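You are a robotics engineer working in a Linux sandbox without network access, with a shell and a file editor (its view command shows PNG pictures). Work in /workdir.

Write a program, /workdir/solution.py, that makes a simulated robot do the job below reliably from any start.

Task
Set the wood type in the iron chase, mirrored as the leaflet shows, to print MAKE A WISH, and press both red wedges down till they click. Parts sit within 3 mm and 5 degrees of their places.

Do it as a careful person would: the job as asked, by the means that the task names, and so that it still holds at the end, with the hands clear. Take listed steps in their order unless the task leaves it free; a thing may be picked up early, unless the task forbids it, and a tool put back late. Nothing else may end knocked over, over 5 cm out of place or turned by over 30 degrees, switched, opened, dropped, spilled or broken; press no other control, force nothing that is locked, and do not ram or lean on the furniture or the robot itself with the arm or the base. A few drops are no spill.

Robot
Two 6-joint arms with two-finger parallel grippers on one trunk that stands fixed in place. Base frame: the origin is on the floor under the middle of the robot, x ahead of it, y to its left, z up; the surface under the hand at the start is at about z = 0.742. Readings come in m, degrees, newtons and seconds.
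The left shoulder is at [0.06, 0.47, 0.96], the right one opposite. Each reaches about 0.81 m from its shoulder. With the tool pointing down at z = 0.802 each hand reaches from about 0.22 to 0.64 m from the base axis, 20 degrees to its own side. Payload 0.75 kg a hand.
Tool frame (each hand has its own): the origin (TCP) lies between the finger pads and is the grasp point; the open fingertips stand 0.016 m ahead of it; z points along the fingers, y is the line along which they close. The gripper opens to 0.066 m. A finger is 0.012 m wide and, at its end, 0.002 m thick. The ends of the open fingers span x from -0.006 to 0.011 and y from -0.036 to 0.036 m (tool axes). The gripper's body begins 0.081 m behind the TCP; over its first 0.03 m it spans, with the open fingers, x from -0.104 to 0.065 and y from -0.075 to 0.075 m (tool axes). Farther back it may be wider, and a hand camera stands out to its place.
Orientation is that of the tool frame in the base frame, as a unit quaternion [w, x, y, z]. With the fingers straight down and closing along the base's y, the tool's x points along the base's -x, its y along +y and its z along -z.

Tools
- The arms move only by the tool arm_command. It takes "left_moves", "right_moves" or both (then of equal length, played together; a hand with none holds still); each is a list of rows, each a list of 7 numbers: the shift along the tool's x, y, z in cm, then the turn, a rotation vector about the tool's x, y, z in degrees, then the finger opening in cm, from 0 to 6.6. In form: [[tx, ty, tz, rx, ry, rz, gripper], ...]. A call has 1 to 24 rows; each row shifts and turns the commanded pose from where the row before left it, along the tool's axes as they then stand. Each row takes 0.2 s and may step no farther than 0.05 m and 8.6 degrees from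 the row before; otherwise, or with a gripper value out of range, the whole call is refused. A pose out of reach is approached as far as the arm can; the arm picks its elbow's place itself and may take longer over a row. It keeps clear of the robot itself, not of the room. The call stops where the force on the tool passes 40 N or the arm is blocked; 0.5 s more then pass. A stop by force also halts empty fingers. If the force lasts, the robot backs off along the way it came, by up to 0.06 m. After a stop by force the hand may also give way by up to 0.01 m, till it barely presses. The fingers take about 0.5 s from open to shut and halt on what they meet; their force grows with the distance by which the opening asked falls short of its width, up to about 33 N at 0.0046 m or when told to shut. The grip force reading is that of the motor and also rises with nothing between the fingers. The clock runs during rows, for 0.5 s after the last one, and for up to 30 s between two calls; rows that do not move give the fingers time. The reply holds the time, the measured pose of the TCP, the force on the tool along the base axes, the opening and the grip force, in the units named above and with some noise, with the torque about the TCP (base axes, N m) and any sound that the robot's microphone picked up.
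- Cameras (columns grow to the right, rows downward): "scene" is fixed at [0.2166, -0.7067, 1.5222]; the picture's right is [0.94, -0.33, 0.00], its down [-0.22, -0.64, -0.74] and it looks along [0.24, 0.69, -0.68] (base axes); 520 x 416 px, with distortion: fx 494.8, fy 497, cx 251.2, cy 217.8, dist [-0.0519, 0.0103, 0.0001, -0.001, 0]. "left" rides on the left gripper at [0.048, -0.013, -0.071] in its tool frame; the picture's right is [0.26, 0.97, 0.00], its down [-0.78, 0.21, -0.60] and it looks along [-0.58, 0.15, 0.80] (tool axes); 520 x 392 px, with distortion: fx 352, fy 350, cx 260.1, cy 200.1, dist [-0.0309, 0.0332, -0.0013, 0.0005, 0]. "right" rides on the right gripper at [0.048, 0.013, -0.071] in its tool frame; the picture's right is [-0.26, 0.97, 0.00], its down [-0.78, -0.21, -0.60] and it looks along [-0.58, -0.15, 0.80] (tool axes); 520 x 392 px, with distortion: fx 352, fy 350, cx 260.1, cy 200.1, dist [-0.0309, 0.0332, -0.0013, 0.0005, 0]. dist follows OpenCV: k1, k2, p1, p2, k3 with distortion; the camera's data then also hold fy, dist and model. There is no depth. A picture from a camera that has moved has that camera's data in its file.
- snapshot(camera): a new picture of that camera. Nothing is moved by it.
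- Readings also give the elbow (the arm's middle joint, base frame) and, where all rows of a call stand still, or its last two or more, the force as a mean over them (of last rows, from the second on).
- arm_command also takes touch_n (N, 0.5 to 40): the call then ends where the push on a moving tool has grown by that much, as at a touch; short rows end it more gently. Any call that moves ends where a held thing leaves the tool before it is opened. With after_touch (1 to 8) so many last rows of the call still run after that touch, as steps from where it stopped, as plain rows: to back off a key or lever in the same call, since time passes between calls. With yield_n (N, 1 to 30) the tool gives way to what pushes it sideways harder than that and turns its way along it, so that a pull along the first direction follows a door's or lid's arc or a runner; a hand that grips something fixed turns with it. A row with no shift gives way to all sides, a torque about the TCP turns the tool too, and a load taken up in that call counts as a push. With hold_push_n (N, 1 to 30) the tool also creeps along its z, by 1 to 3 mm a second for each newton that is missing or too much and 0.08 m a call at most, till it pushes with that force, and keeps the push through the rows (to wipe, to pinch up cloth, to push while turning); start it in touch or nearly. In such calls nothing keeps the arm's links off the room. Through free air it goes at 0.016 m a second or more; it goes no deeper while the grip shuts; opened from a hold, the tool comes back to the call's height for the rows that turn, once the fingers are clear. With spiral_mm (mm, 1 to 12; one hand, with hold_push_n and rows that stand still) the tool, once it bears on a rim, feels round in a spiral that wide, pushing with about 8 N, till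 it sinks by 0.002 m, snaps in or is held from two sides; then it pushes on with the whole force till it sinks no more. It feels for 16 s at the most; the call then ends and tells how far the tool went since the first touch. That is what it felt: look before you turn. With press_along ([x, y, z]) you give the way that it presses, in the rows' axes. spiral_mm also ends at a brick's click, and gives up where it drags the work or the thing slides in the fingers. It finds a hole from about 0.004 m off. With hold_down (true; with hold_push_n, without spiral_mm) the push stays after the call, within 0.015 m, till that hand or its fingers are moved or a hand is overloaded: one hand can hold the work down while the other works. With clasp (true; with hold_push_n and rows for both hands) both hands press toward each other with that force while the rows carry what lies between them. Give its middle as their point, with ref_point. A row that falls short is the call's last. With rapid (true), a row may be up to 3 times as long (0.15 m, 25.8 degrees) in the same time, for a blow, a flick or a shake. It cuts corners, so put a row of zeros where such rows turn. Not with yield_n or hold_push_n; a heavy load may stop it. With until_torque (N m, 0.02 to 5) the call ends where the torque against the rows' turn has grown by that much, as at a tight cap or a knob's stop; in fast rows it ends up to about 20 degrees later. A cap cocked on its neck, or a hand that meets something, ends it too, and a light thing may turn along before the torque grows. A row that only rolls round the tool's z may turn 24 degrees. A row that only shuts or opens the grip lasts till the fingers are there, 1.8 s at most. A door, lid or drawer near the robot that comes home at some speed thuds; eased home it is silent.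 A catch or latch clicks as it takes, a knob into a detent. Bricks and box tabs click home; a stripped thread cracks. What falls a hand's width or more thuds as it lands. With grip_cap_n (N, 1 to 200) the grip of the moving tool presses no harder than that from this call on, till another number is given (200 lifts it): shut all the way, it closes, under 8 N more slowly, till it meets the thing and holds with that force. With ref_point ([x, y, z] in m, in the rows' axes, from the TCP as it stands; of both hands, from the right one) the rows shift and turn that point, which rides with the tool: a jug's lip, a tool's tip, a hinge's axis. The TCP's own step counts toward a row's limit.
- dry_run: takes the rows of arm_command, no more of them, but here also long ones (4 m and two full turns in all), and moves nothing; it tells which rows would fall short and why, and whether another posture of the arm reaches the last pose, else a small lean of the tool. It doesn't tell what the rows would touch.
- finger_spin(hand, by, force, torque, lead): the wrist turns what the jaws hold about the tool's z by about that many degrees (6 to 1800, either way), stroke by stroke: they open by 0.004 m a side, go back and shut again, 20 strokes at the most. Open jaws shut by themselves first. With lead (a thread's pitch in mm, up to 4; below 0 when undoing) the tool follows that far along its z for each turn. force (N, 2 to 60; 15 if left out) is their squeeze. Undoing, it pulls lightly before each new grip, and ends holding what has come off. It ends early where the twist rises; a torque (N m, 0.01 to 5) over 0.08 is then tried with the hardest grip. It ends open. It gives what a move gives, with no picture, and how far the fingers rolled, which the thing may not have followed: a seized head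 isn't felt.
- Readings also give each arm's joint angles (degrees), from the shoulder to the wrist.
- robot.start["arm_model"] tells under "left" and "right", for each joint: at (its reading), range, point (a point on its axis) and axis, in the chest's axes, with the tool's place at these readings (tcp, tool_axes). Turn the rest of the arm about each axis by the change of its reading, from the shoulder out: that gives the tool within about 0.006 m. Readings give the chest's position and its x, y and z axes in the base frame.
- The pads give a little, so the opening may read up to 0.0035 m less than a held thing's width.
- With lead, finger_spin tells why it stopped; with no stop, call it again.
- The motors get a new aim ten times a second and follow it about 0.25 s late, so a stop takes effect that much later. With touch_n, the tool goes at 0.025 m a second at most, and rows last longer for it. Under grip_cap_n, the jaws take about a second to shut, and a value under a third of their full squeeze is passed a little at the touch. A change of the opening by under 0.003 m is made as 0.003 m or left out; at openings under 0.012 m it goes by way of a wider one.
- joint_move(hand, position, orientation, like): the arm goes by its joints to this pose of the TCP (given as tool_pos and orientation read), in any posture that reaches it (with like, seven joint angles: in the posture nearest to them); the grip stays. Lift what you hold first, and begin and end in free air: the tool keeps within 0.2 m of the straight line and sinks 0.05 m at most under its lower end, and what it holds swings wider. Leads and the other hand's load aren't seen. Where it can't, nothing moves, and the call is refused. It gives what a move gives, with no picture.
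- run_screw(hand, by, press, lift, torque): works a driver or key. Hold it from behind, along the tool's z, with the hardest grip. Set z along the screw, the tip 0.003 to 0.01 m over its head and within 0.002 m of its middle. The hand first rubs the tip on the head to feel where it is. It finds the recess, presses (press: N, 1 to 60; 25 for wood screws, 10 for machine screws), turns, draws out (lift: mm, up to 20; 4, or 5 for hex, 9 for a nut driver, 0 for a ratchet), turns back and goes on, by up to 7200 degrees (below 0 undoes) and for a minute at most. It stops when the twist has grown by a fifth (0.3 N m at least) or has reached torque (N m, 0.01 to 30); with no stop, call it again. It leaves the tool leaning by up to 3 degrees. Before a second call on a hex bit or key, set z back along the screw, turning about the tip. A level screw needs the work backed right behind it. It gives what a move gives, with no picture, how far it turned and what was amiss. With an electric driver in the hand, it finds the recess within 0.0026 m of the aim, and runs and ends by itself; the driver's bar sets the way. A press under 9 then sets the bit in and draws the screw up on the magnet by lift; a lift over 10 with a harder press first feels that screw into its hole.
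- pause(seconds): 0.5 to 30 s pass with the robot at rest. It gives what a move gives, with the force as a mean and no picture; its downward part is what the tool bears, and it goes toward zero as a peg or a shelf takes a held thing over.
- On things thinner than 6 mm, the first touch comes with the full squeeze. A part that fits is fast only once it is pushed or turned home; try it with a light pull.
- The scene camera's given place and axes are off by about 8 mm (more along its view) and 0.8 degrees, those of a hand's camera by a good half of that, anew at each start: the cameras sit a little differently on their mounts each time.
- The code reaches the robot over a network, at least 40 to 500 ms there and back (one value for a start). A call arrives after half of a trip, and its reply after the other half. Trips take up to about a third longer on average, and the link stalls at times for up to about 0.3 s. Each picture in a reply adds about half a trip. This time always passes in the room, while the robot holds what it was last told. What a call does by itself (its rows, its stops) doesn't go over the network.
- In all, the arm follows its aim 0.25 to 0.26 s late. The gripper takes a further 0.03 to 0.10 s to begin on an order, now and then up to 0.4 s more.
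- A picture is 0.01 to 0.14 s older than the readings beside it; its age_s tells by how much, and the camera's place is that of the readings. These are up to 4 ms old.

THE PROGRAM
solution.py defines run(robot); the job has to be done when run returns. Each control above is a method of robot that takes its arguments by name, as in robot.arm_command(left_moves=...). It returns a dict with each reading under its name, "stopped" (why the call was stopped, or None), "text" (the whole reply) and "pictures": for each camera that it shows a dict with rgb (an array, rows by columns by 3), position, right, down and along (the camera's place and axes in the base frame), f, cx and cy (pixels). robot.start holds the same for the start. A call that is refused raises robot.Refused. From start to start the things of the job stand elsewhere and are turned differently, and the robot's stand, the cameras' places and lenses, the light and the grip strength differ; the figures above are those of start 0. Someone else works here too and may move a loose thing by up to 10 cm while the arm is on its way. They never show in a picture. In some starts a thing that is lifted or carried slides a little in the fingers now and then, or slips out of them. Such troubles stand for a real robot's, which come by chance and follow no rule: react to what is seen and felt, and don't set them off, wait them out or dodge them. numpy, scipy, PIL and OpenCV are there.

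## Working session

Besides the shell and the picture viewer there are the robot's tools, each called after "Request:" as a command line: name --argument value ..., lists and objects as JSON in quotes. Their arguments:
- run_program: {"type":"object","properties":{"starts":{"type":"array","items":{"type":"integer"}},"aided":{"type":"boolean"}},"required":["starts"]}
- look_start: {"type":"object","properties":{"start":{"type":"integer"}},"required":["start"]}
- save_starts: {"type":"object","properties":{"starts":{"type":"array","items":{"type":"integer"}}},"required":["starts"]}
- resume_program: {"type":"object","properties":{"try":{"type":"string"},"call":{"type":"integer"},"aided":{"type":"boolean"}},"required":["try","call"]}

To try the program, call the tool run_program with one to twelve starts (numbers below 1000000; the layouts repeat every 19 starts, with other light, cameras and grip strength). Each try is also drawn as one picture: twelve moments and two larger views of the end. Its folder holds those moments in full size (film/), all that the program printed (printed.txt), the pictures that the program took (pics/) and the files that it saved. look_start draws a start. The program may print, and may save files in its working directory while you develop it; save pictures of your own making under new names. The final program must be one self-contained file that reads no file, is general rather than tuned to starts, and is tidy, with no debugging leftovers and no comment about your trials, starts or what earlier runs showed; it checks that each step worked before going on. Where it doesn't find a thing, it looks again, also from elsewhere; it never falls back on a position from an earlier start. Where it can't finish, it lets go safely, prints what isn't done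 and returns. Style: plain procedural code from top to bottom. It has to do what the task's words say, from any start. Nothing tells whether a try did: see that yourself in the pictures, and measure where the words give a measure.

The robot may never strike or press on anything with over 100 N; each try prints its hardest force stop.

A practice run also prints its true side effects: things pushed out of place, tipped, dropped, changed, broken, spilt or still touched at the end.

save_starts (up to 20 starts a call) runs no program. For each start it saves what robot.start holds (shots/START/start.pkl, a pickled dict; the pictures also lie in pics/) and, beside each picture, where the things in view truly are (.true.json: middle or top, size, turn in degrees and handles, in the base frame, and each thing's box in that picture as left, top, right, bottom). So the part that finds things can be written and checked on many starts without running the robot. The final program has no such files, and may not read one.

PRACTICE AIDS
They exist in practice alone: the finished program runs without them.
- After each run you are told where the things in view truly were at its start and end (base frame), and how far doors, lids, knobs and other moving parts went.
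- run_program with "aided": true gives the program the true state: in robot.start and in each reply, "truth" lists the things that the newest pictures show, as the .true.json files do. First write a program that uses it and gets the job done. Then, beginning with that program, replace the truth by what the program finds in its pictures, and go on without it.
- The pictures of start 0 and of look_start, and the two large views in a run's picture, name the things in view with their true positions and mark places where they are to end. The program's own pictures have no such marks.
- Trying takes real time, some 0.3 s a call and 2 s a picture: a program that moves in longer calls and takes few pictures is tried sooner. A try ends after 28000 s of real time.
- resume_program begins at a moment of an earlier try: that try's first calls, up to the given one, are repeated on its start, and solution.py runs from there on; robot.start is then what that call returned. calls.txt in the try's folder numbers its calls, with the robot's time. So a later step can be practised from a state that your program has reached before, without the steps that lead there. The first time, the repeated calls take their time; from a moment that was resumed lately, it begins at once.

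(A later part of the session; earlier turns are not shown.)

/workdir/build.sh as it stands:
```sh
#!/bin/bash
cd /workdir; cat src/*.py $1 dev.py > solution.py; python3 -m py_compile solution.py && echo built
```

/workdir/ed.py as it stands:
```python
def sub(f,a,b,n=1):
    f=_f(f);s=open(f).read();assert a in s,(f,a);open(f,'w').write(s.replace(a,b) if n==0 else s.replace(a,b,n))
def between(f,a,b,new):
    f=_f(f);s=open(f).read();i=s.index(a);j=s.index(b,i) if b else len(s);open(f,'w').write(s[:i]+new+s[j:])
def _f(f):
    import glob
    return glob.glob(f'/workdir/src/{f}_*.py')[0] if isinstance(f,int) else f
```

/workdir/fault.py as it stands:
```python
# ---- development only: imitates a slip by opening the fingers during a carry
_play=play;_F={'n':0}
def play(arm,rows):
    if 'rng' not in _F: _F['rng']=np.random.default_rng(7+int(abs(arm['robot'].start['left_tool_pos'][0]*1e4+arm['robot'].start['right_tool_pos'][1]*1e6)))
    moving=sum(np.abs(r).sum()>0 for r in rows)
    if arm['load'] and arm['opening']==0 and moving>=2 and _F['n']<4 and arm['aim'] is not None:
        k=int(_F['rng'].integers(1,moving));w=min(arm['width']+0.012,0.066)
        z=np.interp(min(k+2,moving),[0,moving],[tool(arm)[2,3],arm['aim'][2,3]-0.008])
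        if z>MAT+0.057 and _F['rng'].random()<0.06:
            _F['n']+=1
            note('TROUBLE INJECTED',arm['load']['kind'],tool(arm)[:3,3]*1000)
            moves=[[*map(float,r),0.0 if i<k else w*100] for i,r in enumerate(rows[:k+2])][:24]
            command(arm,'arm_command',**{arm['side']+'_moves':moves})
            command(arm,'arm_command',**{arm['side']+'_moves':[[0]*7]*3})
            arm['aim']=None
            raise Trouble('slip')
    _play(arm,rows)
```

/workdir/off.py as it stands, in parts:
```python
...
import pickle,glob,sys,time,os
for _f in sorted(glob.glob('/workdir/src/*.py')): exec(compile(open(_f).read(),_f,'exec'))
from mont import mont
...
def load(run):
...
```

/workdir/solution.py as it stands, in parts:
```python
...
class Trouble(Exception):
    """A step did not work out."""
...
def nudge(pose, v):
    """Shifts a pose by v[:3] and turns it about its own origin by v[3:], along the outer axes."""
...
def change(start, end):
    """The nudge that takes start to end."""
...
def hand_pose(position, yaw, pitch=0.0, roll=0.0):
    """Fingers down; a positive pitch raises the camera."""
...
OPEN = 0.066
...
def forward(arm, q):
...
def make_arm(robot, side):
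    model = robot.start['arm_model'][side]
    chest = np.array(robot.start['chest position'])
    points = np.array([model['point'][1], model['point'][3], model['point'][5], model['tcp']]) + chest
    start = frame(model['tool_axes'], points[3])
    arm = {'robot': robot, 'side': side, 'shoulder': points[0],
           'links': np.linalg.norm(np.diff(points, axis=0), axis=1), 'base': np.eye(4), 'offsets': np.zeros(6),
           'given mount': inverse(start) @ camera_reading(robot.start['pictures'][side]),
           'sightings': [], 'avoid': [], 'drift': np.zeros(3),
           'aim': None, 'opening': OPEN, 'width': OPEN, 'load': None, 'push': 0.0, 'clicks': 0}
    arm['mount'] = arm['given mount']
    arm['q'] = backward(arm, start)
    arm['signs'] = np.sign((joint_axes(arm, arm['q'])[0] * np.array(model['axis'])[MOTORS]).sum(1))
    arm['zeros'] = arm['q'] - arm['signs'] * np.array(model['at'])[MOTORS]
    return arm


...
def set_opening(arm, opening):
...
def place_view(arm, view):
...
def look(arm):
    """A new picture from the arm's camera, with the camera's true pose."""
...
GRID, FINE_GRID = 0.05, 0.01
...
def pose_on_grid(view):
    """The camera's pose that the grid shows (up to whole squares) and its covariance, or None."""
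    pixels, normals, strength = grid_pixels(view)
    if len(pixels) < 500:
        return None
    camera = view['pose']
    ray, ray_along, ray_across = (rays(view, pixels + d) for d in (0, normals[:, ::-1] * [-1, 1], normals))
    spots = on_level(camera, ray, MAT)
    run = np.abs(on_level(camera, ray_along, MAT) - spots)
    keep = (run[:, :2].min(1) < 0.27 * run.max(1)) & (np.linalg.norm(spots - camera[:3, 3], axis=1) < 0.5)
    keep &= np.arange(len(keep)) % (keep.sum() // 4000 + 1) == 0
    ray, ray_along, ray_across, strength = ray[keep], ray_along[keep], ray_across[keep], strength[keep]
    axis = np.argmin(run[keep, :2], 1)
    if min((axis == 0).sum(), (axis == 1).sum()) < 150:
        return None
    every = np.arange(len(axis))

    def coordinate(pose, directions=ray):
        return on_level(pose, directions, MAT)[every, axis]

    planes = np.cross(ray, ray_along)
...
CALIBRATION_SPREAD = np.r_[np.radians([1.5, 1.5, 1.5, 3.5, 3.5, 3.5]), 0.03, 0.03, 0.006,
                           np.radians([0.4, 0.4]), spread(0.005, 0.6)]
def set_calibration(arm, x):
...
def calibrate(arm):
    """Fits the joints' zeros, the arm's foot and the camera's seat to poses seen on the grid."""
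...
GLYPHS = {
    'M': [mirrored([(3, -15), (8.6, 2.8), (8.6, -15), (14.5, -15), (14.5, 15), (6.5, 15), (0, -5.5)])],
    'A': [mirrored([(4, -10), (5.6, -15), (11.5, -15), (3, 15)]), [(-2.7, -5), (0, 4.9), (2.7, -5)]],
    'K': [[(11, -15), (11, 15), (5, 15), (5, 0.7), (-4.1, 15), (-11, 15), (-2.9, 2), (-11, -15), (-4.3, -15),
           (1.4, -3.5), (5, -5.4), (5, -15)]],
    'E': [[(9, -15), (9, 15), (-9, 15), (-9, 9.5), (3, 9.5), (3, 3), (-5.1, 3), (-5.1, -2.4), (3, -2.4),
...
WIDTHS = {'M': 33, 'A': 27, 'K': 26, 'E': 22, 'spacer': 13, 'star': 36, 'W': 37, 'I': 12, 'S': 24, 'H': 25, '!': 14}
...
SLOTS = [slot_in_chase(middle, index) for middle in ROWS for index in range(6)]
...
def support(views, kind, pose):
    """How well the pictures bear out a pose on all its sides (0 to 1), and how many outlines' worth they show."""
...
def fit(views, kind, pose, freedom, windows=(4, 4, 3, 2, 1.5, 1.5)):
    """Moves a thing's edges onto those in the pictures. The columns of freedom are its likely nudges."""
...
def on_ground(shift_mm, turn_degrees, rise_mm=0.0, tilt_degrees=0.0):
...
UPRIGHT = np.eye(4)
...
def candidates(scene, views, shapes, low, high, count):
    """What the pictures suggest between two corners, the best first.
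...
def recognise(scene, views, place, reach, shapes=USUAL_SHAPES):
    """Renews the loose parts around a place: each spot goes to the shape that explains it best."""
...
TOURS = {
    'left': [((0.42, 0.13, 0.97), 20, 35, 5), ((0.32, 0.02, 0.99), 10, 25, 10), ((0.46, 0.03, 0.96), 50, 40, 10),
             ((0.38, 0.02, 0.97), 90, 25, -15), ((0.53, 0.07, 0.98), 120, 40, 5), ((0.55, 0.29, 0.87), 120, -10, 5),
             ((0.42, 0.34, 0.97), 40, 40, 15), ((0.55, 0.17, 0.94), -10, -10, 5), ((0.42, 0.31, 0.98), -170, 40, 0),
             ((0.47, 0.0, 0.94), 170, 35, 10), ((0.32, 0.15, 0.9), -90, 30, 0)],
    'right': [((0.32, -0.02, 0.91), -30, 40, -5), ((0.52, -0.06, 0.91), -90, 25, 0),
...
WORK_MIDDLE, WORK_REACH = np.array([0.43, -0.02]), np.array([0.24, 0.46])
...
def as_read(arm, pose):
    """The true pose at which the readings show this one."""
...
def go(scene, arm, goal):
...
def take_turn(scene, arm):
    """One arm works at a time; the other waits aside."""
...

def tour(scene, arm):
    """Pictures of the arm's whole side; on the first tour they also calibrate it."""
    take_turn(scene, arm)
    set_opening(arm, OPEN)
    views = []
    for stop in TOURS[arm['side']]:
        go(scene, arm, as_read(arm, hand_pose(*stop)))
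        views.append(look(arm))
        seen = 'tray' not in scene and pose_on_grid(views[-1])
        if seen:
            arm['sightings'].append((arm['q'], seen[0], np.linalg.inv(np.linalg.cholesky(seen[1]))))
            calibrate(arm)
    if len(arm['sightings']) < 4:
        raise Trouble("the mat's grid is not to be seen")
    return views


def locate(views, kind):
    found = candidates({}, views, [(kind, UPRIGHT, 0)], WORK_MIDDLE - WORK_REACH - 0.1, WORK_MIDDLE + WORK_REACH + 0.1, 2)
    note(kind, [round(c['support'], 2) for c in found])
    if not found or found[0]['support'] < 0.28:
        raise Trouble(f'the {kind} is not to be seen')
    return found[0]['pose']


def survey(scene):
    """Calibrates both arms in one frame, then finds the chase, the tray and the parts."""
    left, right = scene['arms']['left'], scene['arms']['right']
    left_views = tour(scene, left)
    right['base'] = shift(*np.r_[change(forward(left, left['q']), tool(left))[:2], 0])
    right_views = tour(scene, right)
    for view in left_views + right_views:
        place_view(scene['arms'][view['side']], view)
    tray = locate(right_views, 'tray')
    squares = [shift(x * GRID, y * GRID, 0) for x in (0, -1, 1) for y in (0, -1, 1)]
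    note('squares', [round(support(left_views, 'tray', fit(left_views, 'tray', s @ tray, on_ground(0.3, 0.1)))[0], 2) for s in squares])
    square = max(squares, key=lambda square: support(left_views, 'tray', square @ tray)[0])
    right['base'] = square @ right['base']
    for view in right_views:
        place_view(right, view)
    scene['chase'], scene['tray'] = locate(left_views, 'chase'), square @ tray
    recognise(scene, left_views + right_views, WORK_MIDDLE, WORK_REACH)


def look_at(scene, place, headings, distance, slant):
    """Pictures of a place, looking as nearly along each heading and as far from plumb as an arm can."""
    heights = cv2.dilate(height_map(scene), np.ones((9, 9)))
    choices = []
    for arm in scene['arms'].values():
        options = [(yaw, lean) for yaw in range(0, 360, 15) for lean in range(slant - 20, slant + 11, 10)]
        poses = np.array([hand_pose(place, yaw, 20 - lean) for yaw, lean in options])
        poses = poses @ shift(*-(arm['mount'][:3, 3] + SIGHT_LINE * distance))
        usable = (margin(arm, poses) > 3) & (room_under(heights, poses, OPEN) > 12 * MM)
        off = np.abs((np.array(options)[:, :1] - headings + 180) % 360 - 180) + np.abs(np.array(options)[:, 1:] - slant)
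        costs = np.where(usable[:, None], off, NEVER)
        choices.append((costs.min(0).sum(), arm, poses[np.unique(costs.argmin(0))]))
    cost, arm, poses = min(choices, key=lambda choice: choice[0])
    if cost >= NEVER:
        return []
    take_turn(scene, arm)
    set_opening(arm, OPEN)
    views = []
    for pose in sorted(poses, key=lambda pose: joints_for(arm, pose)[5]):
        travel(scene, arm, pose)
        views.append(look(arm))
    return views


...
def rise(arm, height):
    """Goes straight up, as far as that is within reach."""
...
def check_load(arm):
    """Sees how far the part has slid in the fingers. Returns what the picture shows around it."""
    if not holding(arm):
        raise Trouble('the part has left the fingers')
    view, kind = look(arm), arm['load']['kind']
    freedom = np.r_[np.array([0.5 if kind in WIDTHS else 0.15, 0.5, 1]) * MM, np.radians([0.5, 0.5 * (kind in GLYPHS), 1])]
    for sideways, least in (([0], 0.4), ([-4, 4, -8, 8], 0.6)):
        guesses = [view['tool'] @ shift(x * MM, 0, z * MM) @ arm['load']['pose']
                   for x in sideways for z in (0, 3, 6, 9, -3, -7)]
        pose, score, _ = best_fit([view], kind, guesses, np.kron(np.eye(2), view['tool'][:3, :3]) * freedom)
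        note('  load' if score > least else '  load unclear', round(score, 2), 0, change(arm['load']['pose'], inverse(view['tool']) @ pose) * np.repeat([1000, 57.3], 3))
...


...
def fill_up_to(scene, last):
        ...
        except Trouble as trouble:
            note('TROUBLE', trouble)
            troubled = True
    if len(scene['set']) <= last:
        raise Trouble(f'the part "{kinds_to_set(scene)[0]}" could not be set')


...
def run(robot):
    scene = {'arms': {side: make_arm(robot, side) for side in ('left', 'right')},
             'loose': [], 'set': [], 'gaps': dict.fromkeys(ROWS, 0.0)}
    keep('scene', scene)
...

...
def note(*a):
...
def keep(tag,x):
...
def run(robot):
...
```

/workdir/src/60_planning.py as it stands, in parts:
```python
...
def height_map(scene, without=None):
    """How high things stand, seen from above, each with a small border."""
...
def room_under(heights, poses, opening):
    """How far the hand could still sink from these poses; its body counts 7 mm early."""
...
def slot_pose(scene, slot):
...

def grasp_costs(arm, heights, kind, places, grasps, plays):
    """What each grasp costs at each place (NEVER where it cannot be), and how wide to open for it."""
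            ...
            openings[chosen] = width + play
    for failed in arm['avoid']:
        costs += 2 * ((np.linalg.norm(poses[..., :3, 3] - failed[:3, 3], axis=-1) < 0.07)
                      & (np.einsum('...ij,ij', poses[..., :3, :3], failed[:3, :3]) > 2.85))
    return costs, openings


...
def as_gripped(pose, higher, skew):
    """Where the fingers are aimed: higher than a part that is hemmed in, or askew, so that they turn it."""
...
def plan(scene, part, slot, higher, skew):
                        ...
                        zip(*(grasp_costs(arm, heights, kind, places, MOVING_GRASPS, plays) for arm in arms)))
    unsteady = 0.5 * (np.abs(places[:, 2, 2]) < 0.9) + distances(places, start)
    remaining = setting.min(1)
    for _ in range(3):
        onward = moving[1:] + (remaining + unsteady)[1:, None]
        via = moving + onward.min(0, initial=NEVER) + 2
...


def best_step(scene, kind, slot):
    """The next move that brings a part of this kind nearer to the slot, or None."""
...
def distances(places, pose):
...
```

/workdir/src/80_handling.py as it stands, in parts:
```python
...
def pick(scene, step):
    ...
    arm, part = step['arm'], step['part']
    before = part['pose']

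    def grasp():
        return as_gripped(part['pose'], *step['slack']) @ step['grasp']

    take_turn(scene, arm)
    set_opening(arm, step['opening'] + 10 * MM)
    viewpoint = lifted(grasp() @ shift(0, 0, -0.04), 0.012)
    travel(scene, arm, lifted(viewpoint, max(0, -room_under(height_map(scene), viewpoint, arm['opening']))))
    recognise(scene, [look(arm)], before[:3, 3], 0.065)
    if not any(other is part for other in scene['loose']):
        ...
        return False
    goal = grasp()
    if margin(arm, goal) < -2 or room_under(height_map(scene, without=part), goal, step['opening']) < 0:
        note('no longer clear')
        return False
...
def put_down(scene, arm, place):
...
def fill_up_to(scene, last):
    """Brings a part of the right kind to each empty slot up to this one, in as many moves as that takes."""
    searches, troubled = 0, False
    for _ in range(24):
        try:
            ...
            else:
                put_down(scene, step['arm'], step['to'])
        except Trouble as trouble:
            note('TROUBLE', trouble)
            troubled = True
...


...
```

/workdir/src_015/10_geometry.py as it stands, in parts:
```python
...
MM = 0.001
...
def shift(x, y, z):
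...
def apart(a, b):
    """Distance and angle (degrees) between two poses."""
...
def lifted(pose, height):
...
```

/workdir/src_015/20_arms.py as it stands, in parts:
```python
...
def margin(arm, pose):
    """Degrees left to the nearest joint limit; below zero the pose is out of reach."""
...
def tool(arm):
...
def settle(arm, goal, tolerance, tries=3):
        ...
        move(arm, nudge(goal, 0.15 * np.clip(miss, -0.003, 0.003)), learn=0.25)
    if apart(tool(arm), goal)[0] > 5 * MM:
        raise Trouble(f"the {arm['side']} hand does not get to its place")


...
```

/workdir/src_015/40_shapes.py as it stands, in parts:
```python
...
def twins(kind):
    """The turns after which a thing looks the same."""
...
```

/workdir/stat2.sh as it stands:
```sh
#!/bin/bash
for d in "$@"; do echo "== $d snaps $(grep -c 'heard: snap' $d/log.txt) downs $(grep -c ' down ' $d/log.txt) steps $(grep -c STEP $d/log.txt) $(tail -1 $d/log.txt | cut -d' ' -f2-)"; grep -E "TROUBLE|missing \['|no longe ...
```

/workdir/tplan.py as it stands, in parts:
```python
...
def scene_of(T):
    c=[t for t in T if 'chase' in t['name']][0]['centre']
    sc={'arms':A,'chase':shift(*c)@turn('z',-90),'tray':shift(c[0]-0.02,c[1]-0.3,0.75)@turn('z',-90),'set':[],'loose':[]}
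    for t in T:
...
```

```bash
cd /workdir; cp -r src src_016; python3 - <<'E'
from ed import *
sub(20,"""    if apart(tool(arm), goal)[0] > 5 * MM:
""","""    if apart(tool(arm), goal)[0] > 5 * MM:
        arm['avoid'].append(goal)
""")
sub(60,"""    for failed in arm['avoid']:
        costs += 2 * ((np.linalg.norm(poses[..., :3, 3] - failed[:3, 3], axis=-1) < 0.07)
                      & (np.einsum('...ij,ij', poses[..., :3, :3], failed[:3, :3]) > 2.85))
    return costs, openings
""","""    return costs + 2 * count_like(poses, arm['avoid'], 0.07), openings
""")
sub(60,"""def grasp_costs(""","""def count_like(poses, others, distance):
    \"\"\"For each pose, how many of the others lie within this distance and about 20 degrees of it.\"\"\"
    return sum((np.linalg.norm(poses[..., :3, 3] - other[:3, 3], axis=-1) < distance)
               & (np.einsum('...ij,ij', poses[..., :3, :3], other[:3, :3]) > 2.85) for other in others)


def grasp_costs(""")
sub(60,"""    unsteady = 0.5 * (np.abs(places[:, 2, 2]) < 0.9) + distances(places, start)
""","""    stopover = 0.5 * (np.abs(places[:, 2, 2]) < 0.9) + distances(places, start)
    stopover += 3 * count_like(places, [stop @ twin for stop in scene['stops'] for twin in twins(kind)], 0.03)
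""")
sub(60,"(remaining + unsteady)","(remaining + stopover)")
sub(80,"""    before = part['pose']

    def grasp():
        return as_gripped(part['pose'], *step['slack']) @ step['grasp']

""","""    place, planned = part['pose'][:3, 3], as_gripped(part['pose'], *step['slack']) @ step['grasp']
""")
sub(80,"lifted(grasp() @ shift(0, 0, -0.04), 0.012)","lifted(planned @ shift(0, 0, -0.04), 0.012)")
sub(80,"before[:3, 3]","place",0)
sub(80,"""    goal = grasp()
    if margin(arm, goal) < -2 or room_under(height_map(scene, without=part), goal, step['opening']) < 0:
""","""    goal = as_gripped(part['pose'], *step['slack']) @ step['grasp']
    unmoved = (np.array(apart(planned, goal)) < (2 * MM, 2)).all()
    room = room_under(height_map(scene, without=part), planned if unmoved else goal, step['opening'])
    if margin(arm, goal) < -2 or room < 0:
""")
sub(80,"""                put_down(scene, step['arm'], step['to'])
""","""                put_down(scene, step['arm'], step['to'])
                scene['stops'].append(step['to'])
""")
sub(80,"""    searches, troubled = 0, False
""","""    searches, troubled, scene['stops'] = 0, False, []
""")
sub('tplan.py',"'set':[],'loose':[]}","'set':[],'loose':[],'stops':[]}")
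E
sed -n '/^def pick/,/^def check_load/p' src/80_handling.py; cat > t27.py <<'E'
from off import *
R=load('016_start110')
sc=[x for n,t,x in R['notes'] if t=='scene' and n<=578][-1]
sc['stops']=[]
for i in range(4):
    st=best_step(sc,'wedge',slot_pose(sc,13));print(st['arm']['side'],st['cost'],st['part']['pose'][:3,3]*1000,st['to'][:3,3]*1000,st['to'][:3,:3].round(1).tolist());sc['stops'].append(st['to'])
E
python3 t27.py; grep "STEP\|taper" runs/016_start110/log.txt | cut -c1-150 | tail -30 | head -10
```

```text
def pick(scene, step):
    """Looks at the part from close by and grips it. False if it is not as it was thought to be."""
    arm, part = step['arm'], step['part']
    place, planned = part['pose'][:3, 3], as_gripped(part['pose'], *step['slack']) @ step['grasp']
    take_turn(scene, arm)
    set_opening(arm, step['opening'] + 10 * MM)
    viewpoint = lifted(planned @ shift(0, 0, -0.04), 0.012)
    travel(scene, arm, lifted(viewpoint, max(0, -room_under(height_map(scene), viewpoint, arm['opening']))))
    recognise(scene, [look(arm)], place, 0.065)
    if not any(other is part for other in scene['loose']):
        if part['kind'] in missing_kinds(scene):
            search_near(scene, place)
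        return False
    goal = as_gripped(part['pose'], *step['slack']) @ step['grasp']
    unmoved = (np.array(apart(planned, goal)) < (2 * MM, 2)).all()
    room = room_under(height_map(scene, without=part), planned if unmoved else goal, step['opening'])
    if margin(arm, goal) < -2 or room < 0:
        note('no longer clear')
        return False
    tips = apply(goal, TIP[None])[0, 2]
    hover = lifted(goal, corners(part['kind'], part['pose'])[:, 2].max() + 9 * MM - tips)
    arm['opening'] = step['opening']
    move(arm, lifted(hover, max(0, tool(arm)[2, 3] - hover[2, 3] - 0.01)), hover, pace=0.015)
    settle(arm, hover, np.array([1.5, 1.5, 3]) * MM)
    move(arm, goal, pace=0.007, learn=0)
    note('  at grasp', change(goal, tool(arm))[:3] * 1000)
    if tool(arm)[2, 3] - goal[2, 3] > 5.5 * MM:
        raise Trouble('the fingers met something on their way down')
    settle(arm, goal, np.array([3, 3, 2.5]) * MM, tries=1)
    scene['loose'] = [other for other in scene['loose'] if other is not part]
    grip(arm, part['kind'], part['pose'], step['grasp'])
    return True


def check_load(arm):
right 8.556342737318513 [289.33 -51.03 749.74] [290.25 -49.93 750.  ] [[0.0, -0.9, 0.5], [0.0, 0.5, 0.9], [-1.0, 0.0, 0.0]]
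right 8.75594704104294 [289.33 -51.03 749.74] [290.25 -49.93 750.  ] [[0.0, -1.0, 0.0], [0.0, 0.0, 1.0], [-1.0, 0.0, 0.0]]
right 8.820600896740164 [289.33 -51.03 749.74] [390.25 -69.93 760.  ] [[0.0, -1.0, 0.0], [0.0, 0.0, 1.0], [-1.0, 0.0, 0.0]]
right 8.839522219841813 [289.33 -51.03 749.74] [390.25 -69.93 760.  ] [[-0.0, -0.5, -0.9], [0.0, -0.9, 0.5], [-1.0, 0.0, 0.0]]
[461] taper [0.68, 0.47]
[467] taper [0.69, 0.55]
[467] STEP wedge right  8.9 (0.0, 0) [307.1 -88.8 750.3] -> [290.3 -90.2 750. ]
[485] taper [0.68, 0.55]
[485] STEP wedge left  6.1 (0.0, 0) [291.2 -91.5 749.3] -> [350.3 129.8 757. ]
[507] taper [0.52, 0.28]
[507] STEP wedge left final 0.6 (0.0, 0) [352.1 129.7 757.3] -> [0. 0. 0.]
[531] STEP wedge right  9.0 (0.0, 0) [ 297.6 -167.4  749.4] -> [290.2 -49.9 750. ]
[552] taper [0.71, 0.59]
[552] STEP wedge right  8.6 (0.0, 0) [290.6 -49.5 750. ] -> [290.2 -49.9 750. ]
```

```bash
cd /workdir; python3 - <<'E'
from ed import *
sub(80,"""    searches, troubled, scene['stops'] = 0, False, []
""","""    searches, troubled = 0, False
    scene['stops'].clear()
""")
sub(20,"""'sightings': [], 'avoid': [], 'drift': np.zeros(3),""","""'sightings': [], 'tours': 0, 'avoid': [], 'drift': np.zeros(3),""")
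between(70,"def tour(","def look_at(",'''def tour(scene, arm):
    """Pictures of the arm's whole side, from other places than last time. Before the work they calibrate it."""
    take_turn(scene, arm)
    set_opening(arm, OPEN)
    views, aside = [], (0, 1, -1)[arm['tours'] % 3] * np.array([0, 0.03, 0, 0, 0, np.radians(15)])
    arm['tours'] += 1
    for stop in TOURS[arm['side']]:
        pose = as_read(arm, hand_pose(*stop))
        go(scene, arm, nudge(pose, aside) if margin(arm, nudge(pose, aside)) > 0 else pose)
        views.append(look(arm))
        seen = 'tray' not in scene and pose_on_grid(views[-1])
        if seen:
            arm['sightings'].append((arm['q'], seen[0], np.linalg.inv(np.linalg.cholesky(seen[1]))))
            calibrate(arm)
    if len(arm['sightings']) < 4:
        raise Trouble("the mat's grid is not to be seen")
    return views


def locate(views, kind):
    reach = WORK_REACH + 0.1
    found = candidates({}, views, [(kind, UPRIGHT, 0)], WORK_MIDDLE - reach, WORK_MIDDLE + reach, 2)
    note(kind, [round(c['support'], 2) for c in found])
    if not found or found[0]['support'] < 0.28:
        raise Trouble(f'the {kind} is not to be seen')
    return found[0]['pose']


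def survey(scene):
    """Calibrates both arms in one frame, then finds the chase, the tray and the parts."""
    left, right = scene['arms']['left'], scene['arms']['right']
    for arm in (left, right):
        arm['sightings'].clear()
        set_calibration(arm, np.zeros_like(CALIBRATION_SPREAD))
    left_views = tour(scene, left)
    right['base'] = shift(*np.r_[change(forward(left, left['q']), tool(left))[:2], 0])
    right_views = tour(scene, right)
    for view in left_views + right_views:
        place_view(scene['arms'][view['side']], view)
    tray = locate(right_views, 'tray')
    squares = [shift(x * GRID, y * GRID, 0) for x in (0, -1, 1) for y in (0, -1, 1)]
    note('squares', [round(support(left_views, 'tray', fit(left_views, 'tray', s @ tray, on_ground(0.3, 0.1)))[0], 2) for s in squares])
    square = max(squares, key=lambda square: support(left_views, 'tray', square @ tray)[0])
    right['base'] = square @ right['base']
    for view in right_views:
        place_view(right, view)
    scene['chase'], scene['tray'] = locate(left_views, 'chase'), square @ tray
    recognise(scene, left_views + right_views, WORK_MIDDLE, WORK_REACH)


def get_bearings(scene):
    for _ in range(3):
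        try:
            return survey(scene)
        except Trouble as trouble:
            print('While looking around:', trouble)
    raise Trouble('the work place could not be made out')


''')
sub(90,"        survey(scene)\n","        get_bearings(scene)\n")
sub(90,"'loose': [], 'set': [], 'gaps'","'loose': [], 'set': [], 'stops': [], 'gaps'")
sub(80,"""    freedom = np.r_[np.array([0.5 if kind in WIDTHS else 0.15, 0.5, 1]) * MM, np.radians([0.5, 0.5 * (kind in GLYPHS), 1])]
""","""    freedom = np.r_[np.array([0.5 if kind in WIDTHS else 0.15, 0.5, 1]) * MM,
                    np.radians([0.5, 0.5 * (kind in GLYPHS), 1])]
""")
E
cat > final.py <<'E'
import glob,re
HEAD='''"""Sets MAKE A WISH in wood type in the iron chase and locks both rows with the red wedges.

1. Each arm tours its side. The grid of the cutting mat calibrates it, and the same pictures show the chase, the
   tray and the parts, which are found by fitting their outlines.
2. Slot by slot, the part is brought to the left hand (by way of free spots, where it has to change hands or be
   turned), lowered into its channel, slid home and looked at.
3. Each wedge is set behind its row and pressed until it clicks. Then everything is looked over.

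Poses are 4 x 4 matrices in metres, in the frame of the mat's grid.
"""
'''
s=''.join(open(f).read() for f in sorted(glob.glob('src/*.py')))
s=''.join(l for l in s.splitlines(True) if not re.match(r'\s*(note|keep)\(',l))
s=re.sub(r'\n{4,}','\n\n\n',s)
s=re.sub(r'(?<!\n\n)\n(# -{20})',r'\n\n\n\1',s)
s=re.sub(r'\n{4,}','\n\n\n',s)
open('solution.py','w').write(HEAD+s)
E
python3 final.py; python3 -m py_compile solution.py; wc solution.py; awk 'length>120{print FILENAME": "FNR": "length}' solution.py; grep -n "note(\|keep(" solution.py; python3 -m pyflakes solution.py; python3 -m pycodestyle --max-line-length=120 solution.py | head
```

```text
 1686 10040 77629 solution.py
python3.13: No module named pyflakes
python3.13: No module named pycodestyle
```

```bash
cd /workdir; cat > lint.py <<'E'
import ast,re,builtins
s=open('solution.py').read();t=ast.parse(s)
loads={n.id for n in ast.walk(t) if isinstance(n,ast.Name) and isinstance(n.ctx,ast.Load)}
top=set()
for n in t.body:
    if isinstance(n,(ast.FunctionDef,ast.ClassDef)): names=[n.name]
    elif isinstance(n,ast.Assign): names=[x.id for a in n.targets for x in ast.walk(a) if isinstance(x,ast.Name)]
    elif isinstance(n,(ast.Import,ast.ImportFrom)): names=[a.asname or a.name for a in n.names]
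    else: names=[]
    for x in names:
        if x in top: print('twice',x)
        top.add(x)
        if x not in loads: print('unused top',x)
for f in t.body:
    if isinstance(f,ast.FunctionDef):
        st={n.id for n in ast.walk(f) if isinstance(n,ast.Name) and isinstance(n.ctx,ast.Store)}|{a.arg for a in ast.walk(f) if isinstance(a,ast.arg)}|{g.name for g in ast.walk(f) if isinstance(g,ast.FunctionDef) and g is not f}|{h.name for h in ast.walk(f) if isinstance(h,ast.ExceptHandler)}
        ld={n.id for n in ast.walk(f) if isinstance(n,ast.Name) and isinstance(n.ctx,ast.Load)}
        for x in st-ld-{'_'}: print(f.name,'unused',x)
        for x in ld-st-top-set(dir(builtins)): print(f.name,'UNDEFINED',x)
        for x in st&top: print(f.name,'shadows',x)
L=s.split('\n')
for i,l in enumerate(L):
    if re.match(r'(def|class|@|# -{10})',l) and not L[i-1].startswith('@') and not (L[i-1]==L[i-2]=='' and L[i-3]!='') and not (L[i-1]=='' and L[i-2].startswith('# ---')): print('blank',i+1,l)
    if l!=l.rstrip(): print('trailing',i+1)
for k in sorted(set(re.findall(r"\['([a-z ]+)'\]",s))):
    if len(re.findall(f"'{k}'",s))<2: print('key once',k)
E
python3 lint.py; grep -n "^# ---" solution.py
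```

```text
move unused None
pose_on_grid shadows run
grasp_costs shadows play
release shadows play
fill_up_to unused trouble
lock unused trouble
key once along
key once at
key once axis
key once chest position
key once down
key once position
key once tcp
28:# ---------------------------------------------------------------- poses
102:# ---------------------------------------------------------------- arm model
194:# ---------------------------------------------------------------- moving
333:# ---------------------------------------------------------------- pictures
374:# ---------------------------------------------------------------- calibration on the mat's grid
481:# ---------------------------------------------------------------- shapes (mm)
643:# ---------------------------------------------------------------- finding things
936:# ---------------------------------------------------------------- room to move
1024:# ---------------------------------------------------------------- choosing grasps
1153:# ---------------------------------------------------------------- looking around
1360:# ---------------------------------------------------------------- picking up and putting down
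1496:# ---------------------------------------------------------------- setting the type
```

```bash
cd /workdir; python3 - <<'E'
from ed import *
sub(80,"""            note('TROUBLE', trouble)
            troubled = True""","""            note('TROUBLE', trouble)
            print('Trying again, as', trouble)
            troubled = True""")
sub(80,"""            note('TROUBLE', trouble)
            rise(arm, 0.035)""","""            note('TROUBLE', trouble)
            print('While pressing a wedge:', trouble)
            rise(arm, 0.035)""")
sub(30,"    run = np.abs(","    course = np.abs(")
sub(30,"(run[:, :2].min(1) < 0.27 * run.max(1))","(course[:, :2].min(1) < 0.27 * course.max(1))")
sub(30,"np.argmin(run[keep, :2], 1)","np.argmin(course[keep, :2], 1)")
sub(20,"def play(","def play_rows(")
sub(20,"    play(arm,","    play_rows(arm,",0)
sub('fault.py',"_play=play;","_play=play_rows;")
sub('fault.py',"def play(","def play_rows(")
E
cat > again.py <<'E'

# ---- development only: the first surveys fail, and one part is forgotten
_locate=locate;_G={'n':0}
def locate(views,kind):
    if kind=='chase':
        _G['n']+=1
        if _G['n']<3: raise Trouble('the chase is not to be seen')
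    return _locate(views,kind)
_fill=fill_up_to
def fill_up_to(scene,last):
    if last in (2,12): scene['loose']=[p for p in scene['loose'] if p['kind']!=SLOTS[last][0]]
    _fill(scene,last)
E
python3 final.py; python3 lint.py | grep -v "key once"; awk 'length>120{print FILENAME": "FNR": "length}' solution.py; cat again.py fault.py > both.py; ./build.sh again.py
```

```text
unused top run
move unused None
built
```

Request:
run_program --starts '[107,110,109,17]' --aided true

```text
start 107: the program ran to its end; ended at 1230 s after 731 calls; force stops 0; side effects: none; picture: runs/017_start107/film.png
truly, at the start (base frame, m): letter m block middle [0.519, -0.096, 0.764], turned -85.0 degrees; letter a block middle [0.454, 0.059, 0.764], turned 91.0 degrees; letter k block middle [0.341, -0.256, 0.754], turned -172.0 degrees; letter e block middle [0.383, -0.063, 0.764], turned -79.0 degrees; blank spacer block middle [0.313, -0.001, 0.753], turned -119.0 degrees; letter a block middle [0.519, -0.158, 0.764], turned -85.0 degrees; star block middle [0.453, -0.177, 0.764], turned 111.0 degrees; letter w block middle [0.464, -0.034, 0.764], turned -122.0 degrees; letter i block middle [0.299, -0.088, 0.754], turned 45.0 degrees; letter s block middle [0.519, 0.028, 0.764], turned -91.0 degrees; letter h block middle [0.341, 0.136, 0.754], turned 173.0 degrees; exclamation mark block middle [0.519, -0.034, 0.764], turned 92.0 degrees; red wedge middle [0.39, -0.204, 0.76], turned 69.0 degrees; red wedge middle [0.326, -0.154, 0.75], turned -130.0 degrees; purple album page middle [0.524, -0.405, 0.756], turned -90.0 degrees; type tray middle [0.454, -0.065, 0.75], turned -90.0 degrees
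truly, at the end (base frame, m): letter m block middle [0.503, 0.169, 0.758], turned -90.0 degrees; letter a block middle [0.502, 0.199, 0.758], turned -90.0 degrees; letter k block middle [0.503, 0.225, 0.758], turned -90.0 degrees; letter e block middle [0.503, 0.249, 0.758], turned -90.0 degrees; blank spacer block middle [0.503, 0.267, 0.757], turned -90.0 degrees; letter a block middle [0.503, 0.287, 0.758], turned -90.0 degrees; star block middle [0.446, 0.17, 0.758], turned -90.0 degrees; letter w block middle [0.446, 0.207, 0.758], turned -90.0 degrees; letter i block middle [0.446, 0.231, 0.758], turned 90.0 degrees; letter s block middle [0.446, 0.249, 0.758], turned -90.0 degrees; letter h block middle [0.446, 0.274, 0.758], turned 90.0 degrees; exclamation mark block middle [0.445, 0.293, 0.758], turned -90.0 degrees; red wedge middle [0.503, 0.309, 0.761], turned -90.0 degrees; red wedge middle [0.446, 0.309, 0.761], turned -91.0 degrees; folded blue t-shirt middle [0.419, 0.52, 0.773], turned -89.0 degrees; folded blue t-shirt middle [0.429, 0.524, 0.752], turned -91.0 degrees
While looking around: the chase is not to be seen
While looking around: the chase is not to be seen

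start 110: the program ran to its end; ended at 1414 s after 819 calls; force stops 0; side effects: none; picture: runs/017_start110/film.png
truly, at the start (base frame, m): letter m block middle [0.519, -0.146, 0.764], turned -85.0 degrees; letter a block middle [0.454, 0.009, 0.764], turned 91.0 degrees; letter k block middle [0.492, -0.314, 0.754], turned 86.0 degrees; letter e block middle [0.428, -0.051, 0.764], turned 177.0 degrees; blank spacer block middle [0.298, -0.222, 0.753], turned 138.0 degrees; letter a block middle [0.519, -0.208, 0.764], turned -85.0 degrees; star block middle [0.405, -0.119, 0.764], turned -89.0 degrees; letter w block middle [0.438, -0.306, 0.754], turned -60.0 degrees; letter i block middle [0.467, -0.211, 0.764], turned 27.0 degrees; letter s block middle [0.519, -0.022, 0.764], turned -91.0 degrees; letter h block middle [0.389, 0.009, 0.764], turned -90.0 degrees; exclamation mark block middle [0.519, -0.084, 0.764], turned 92.0 degrees; red wedge middle [0.312, -0.152, 0.75], turned 155.0 degrees; red wedge middle [0.321, -0.074, 0.75], turned -47.0 degrees; iron chase middle [0.474, 0.185, 0.75], turned -90.0 degrees; type tray middle [0.454, -0.115, 0.75], turned -90.0 degrees
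truly, at the end (base frame, m): letter m block middle [0.503, 0.119, 0.758], turned -90.0 degrees; letter a block middle [0.503, 0.149, 0.758], turned -90.0 degrees; letter k block middle [0.503, 0.175, 0.758], turned -90.0 degrees; letter e block middle [0.502, 0.199, 0.758], turned -90.0 degrees; blank spacer block middle [0.502, 0.217, 0.757], turned -90.0 degrees; letter a block middle [0.502, 0.237, 0.758], turned -90.0 degrees; star block middle [0.446, 0.12, 0.758], turned -90.0 degrees; letter w block middle [0.446, 0.157, 0.758], turned -90.0 degrees; letter i block middle [0.446, 0.181, 0.758], turned -90.0 degrees; letter s block middle [0.446, 0.199, 0.758], turned 90.0 degrees; letter h block middle [0.446, 0.224, 0.758], turned -90.0 degrees; exclamation mark block middle [0.446, 0.244, 0.758], turned -90.0 degrees; red wedge middle [0.446, 0.259, 0.761], turned 91.0 degrees; red wedge middle [0.503, 0.259, 0.761], turned 90.0 degrees; folded blue t-shirt middle [0.419, 0.47, 0.773], turned -89.0 degrees; folded blue t-shirt middle [0.429, 0.475, 0.752], turned -91.0 degrees
While looking around: the chase is not to be seen
While looking around: the chase is not to be seen

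start 109: the program ran to its end; ended at 1255 s after 775 calls; force stops 0; side effects: none; picture: runs/017_start109/film.png
truly, at the start (base frame, m): letter m block middle [0.519, -0.096, 0.764], turned -85.0 degrees; letter a block middle [0.454, 0.059, 0.764], turned 91.0 degrees; letter k block middle [0.318, -0.238, 0.754], turned -87.0 degrees; letter e block middle [0.292, -0.087, 0.754], turned 169.0 degrees; blank spacer block middle [0.389, -0.007, 0.763], turned 21.0 degrees; letter a block middle [0.519, -0.158, 0.764], turned -85.0 degrees; star block middle [0.419, -0.165, 0.764], turned -174.0 degrees; letter w block middle [0.424, -0.253, 0.754], turned 157.0 degrees; letter i block middle [0.364, -0.257, 0.754], turned 158.0 degrees; letter s block middle [0.519, 0.028, 0.764], turned -91.0 degrees; letter h block middle [0.389, 0.059, 0.764], turned -90.0 degrees; exclamation mark block middle [0.519, -0.034, 0.764], turned 92.0 degrees; red wedge middle [0.325, 0.005, 0.75], turned 13.0 degrees; red wedge middle [0.441, -0.045, 0.76], turned 138.0 degrees; type tray middle [0.454, -0.065, 0.75], turned -90.0 degrees; iron chase middle [0.474, 0.235, 0.75], turned -90.0 degrees
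truly, at the end (base frame, m): letter m block middle [0.502, 0.169, 0.758], turned -90.0 degrees; letter a block middle [0.503, 0.199, 0.758], turned -90.0 degrees; letter k block middle [0.503, 0.226, 0.758], turned -90.0 degrees; letter e block middle [0.503, 0.25, 0.758], turned -90.0 degrees; blank spacer block middle [0.503, 0.267, 0.757], turned -90.0 degrees; letter a block middle [0.503, 0.287, 0.758], turned -89.0 degrees; star block middle [0.446, 0.17, 0.758], turned -90.0 degrees; letter w block middle [0.446, 0.207, 0.758], turned -90.0 degrees; letter i block middle [0.446, 0.232, 0.758], turned -90.0 degrees; letter s block middle [0.446, 0.25, 0.758], turned -90.0 degrees; letter h block middle [0.446, 0.274, 0.758], turned 90.0 degrees; exclamation mark block middle [0.445, 0.294, 0.758], turned -91.0 degrees; red wedge middle [0.503, 0.31, 0.761], turned -90.0 degrees; red wedge middle [0.446, 0.31, 0.761], turned -89.0 degrees; purple album page middle [0.524, -0.405, 0.756], turned -90.0 degrees; iron chase middle [0.474, 0.235, 0.75], turned -90.0 degrees
While looking around: the chase is not to be seen
While looking around: the chase is not to be seen

start 17: the program ran to its end; ended at 1257 s after 740 calls; force stops 0; side effects: none; picture: runs/017_start17/film.png
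truly, at the start (base frame, m): letter m block middle [0.519, -0.046, 0.764], turned -85.0 degrees; letter a block middle [0.454, 0.109, 0.764], turned 91.0 degrees; letter k block middle [0.436, -0.06, 0.764], turned -89.0 degrees; letter e block middle [0.461, -0.21, 0.754], turned -22.0 degrees; blank spacer block middle [0.454, 0.047, 0.763], turned -93.0 degrees; letter a block middle [0.519, -0.108, 0.764], turned -85.0 degrees; star block middle [0.401, 0.041, 0.764], turned -169.0 degrees; letter w block middle [0.306, 0.035, 0.754], turned -133.0 degrees; letter i block middle [0.335, -0.1, 0.754], turned -150.0 degrees; letter s block middle [0.519, 0.078, 0.764], turned -91.0 degrees; letter h block middle [0.375, 0.119, 0.764], turned 34.0 degrees; exclamation mark block middle [0.519, 0.016, 0.764], turned 92.0 degrees; red wedge middle [0.444, -0.017, 0.76], turned 0.0 degrees; red wedge middle [0.435, -0.147, 0.76], turned 166.0 degrees; iron chase middle [0.474, 0.285, 0.75], turned -90.0 degrees; type tray middle [0.454, -0.015, 0.75], turned -90.0 degrees
truly, at the end (base frame, m): letter m block middle [0.503, 0.219, 0.758], turned -90.0 degrees; letter a block middle [0.502, 0.249, 0.758], turned -90.0 degrees; letter k block middle [0.502, 0.276, 0.758], turned -90.0 degrees; letter e block middle [0.502, 0.3, 0.758], turned -90.0 degrees; blank spacer block middle [0.502, 0.317, 0.757], turned -90.0 degrees; letter a block middle [0.502, 0.337, 0.758], turned -90.0 degrees; star block middle [0.445, 0.22, 0.758], turned -90.0 degrees; letter w block middle [0.445, 0.257, 0.758], turned -90.0 degrees; letter i block middle [0.445, 0.281, 0.758], turned -90.0 degrees; letter s block middle [0.445, 0.299, 0.758], turned -90.0 degrees; letter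 h block middle [0.445, 0.324, 0.758], turned 90.0 degrees; exclamation mark block middle [0.445, 0.343, 0.758], turned -90.0 degrees; red wedge middle [0.502, 0.36, 0.761], turned -90.0 degrees; red wedge middle [0.445, 0.359, 0.761], turned -90.0 degrees; folded blue t-shirt middle [0.419, 0.57, 0.773], turned -89.0 degrees; iron chase middle [0.474, 0.285, 0.75], turned -90.0 degrees
While looking around: the chase is not to be seen
While looking around: the chase is not to be seen
```

```bash
cd /workdir; N=14 W=140 ./stat2.sh runs/017_start*; python3 final.py; python3 lint.py | grep -v "key once"; grep -c "note(\|keep(\|truth\|pickle\|open(" solution.py; cp solution.py final_018.py; md5sum solution.py
```

```text
== runs/017_start107 snaps 2 downs 15 steps 24 real 833 cpu 80
== runs/017_start109 snaps 2 downs 16 steps 27 real 868 cpu 83
== runs/017_start110 snaps 2 downs 15 steps 30 real 957 cpu 87
== runs/017_start17 snaps 2 downs 22 steps 22 real 896 cpu 81
unused top run
move unused None
0
bd61243762d845b17b71640e1556932a  solution.py
```

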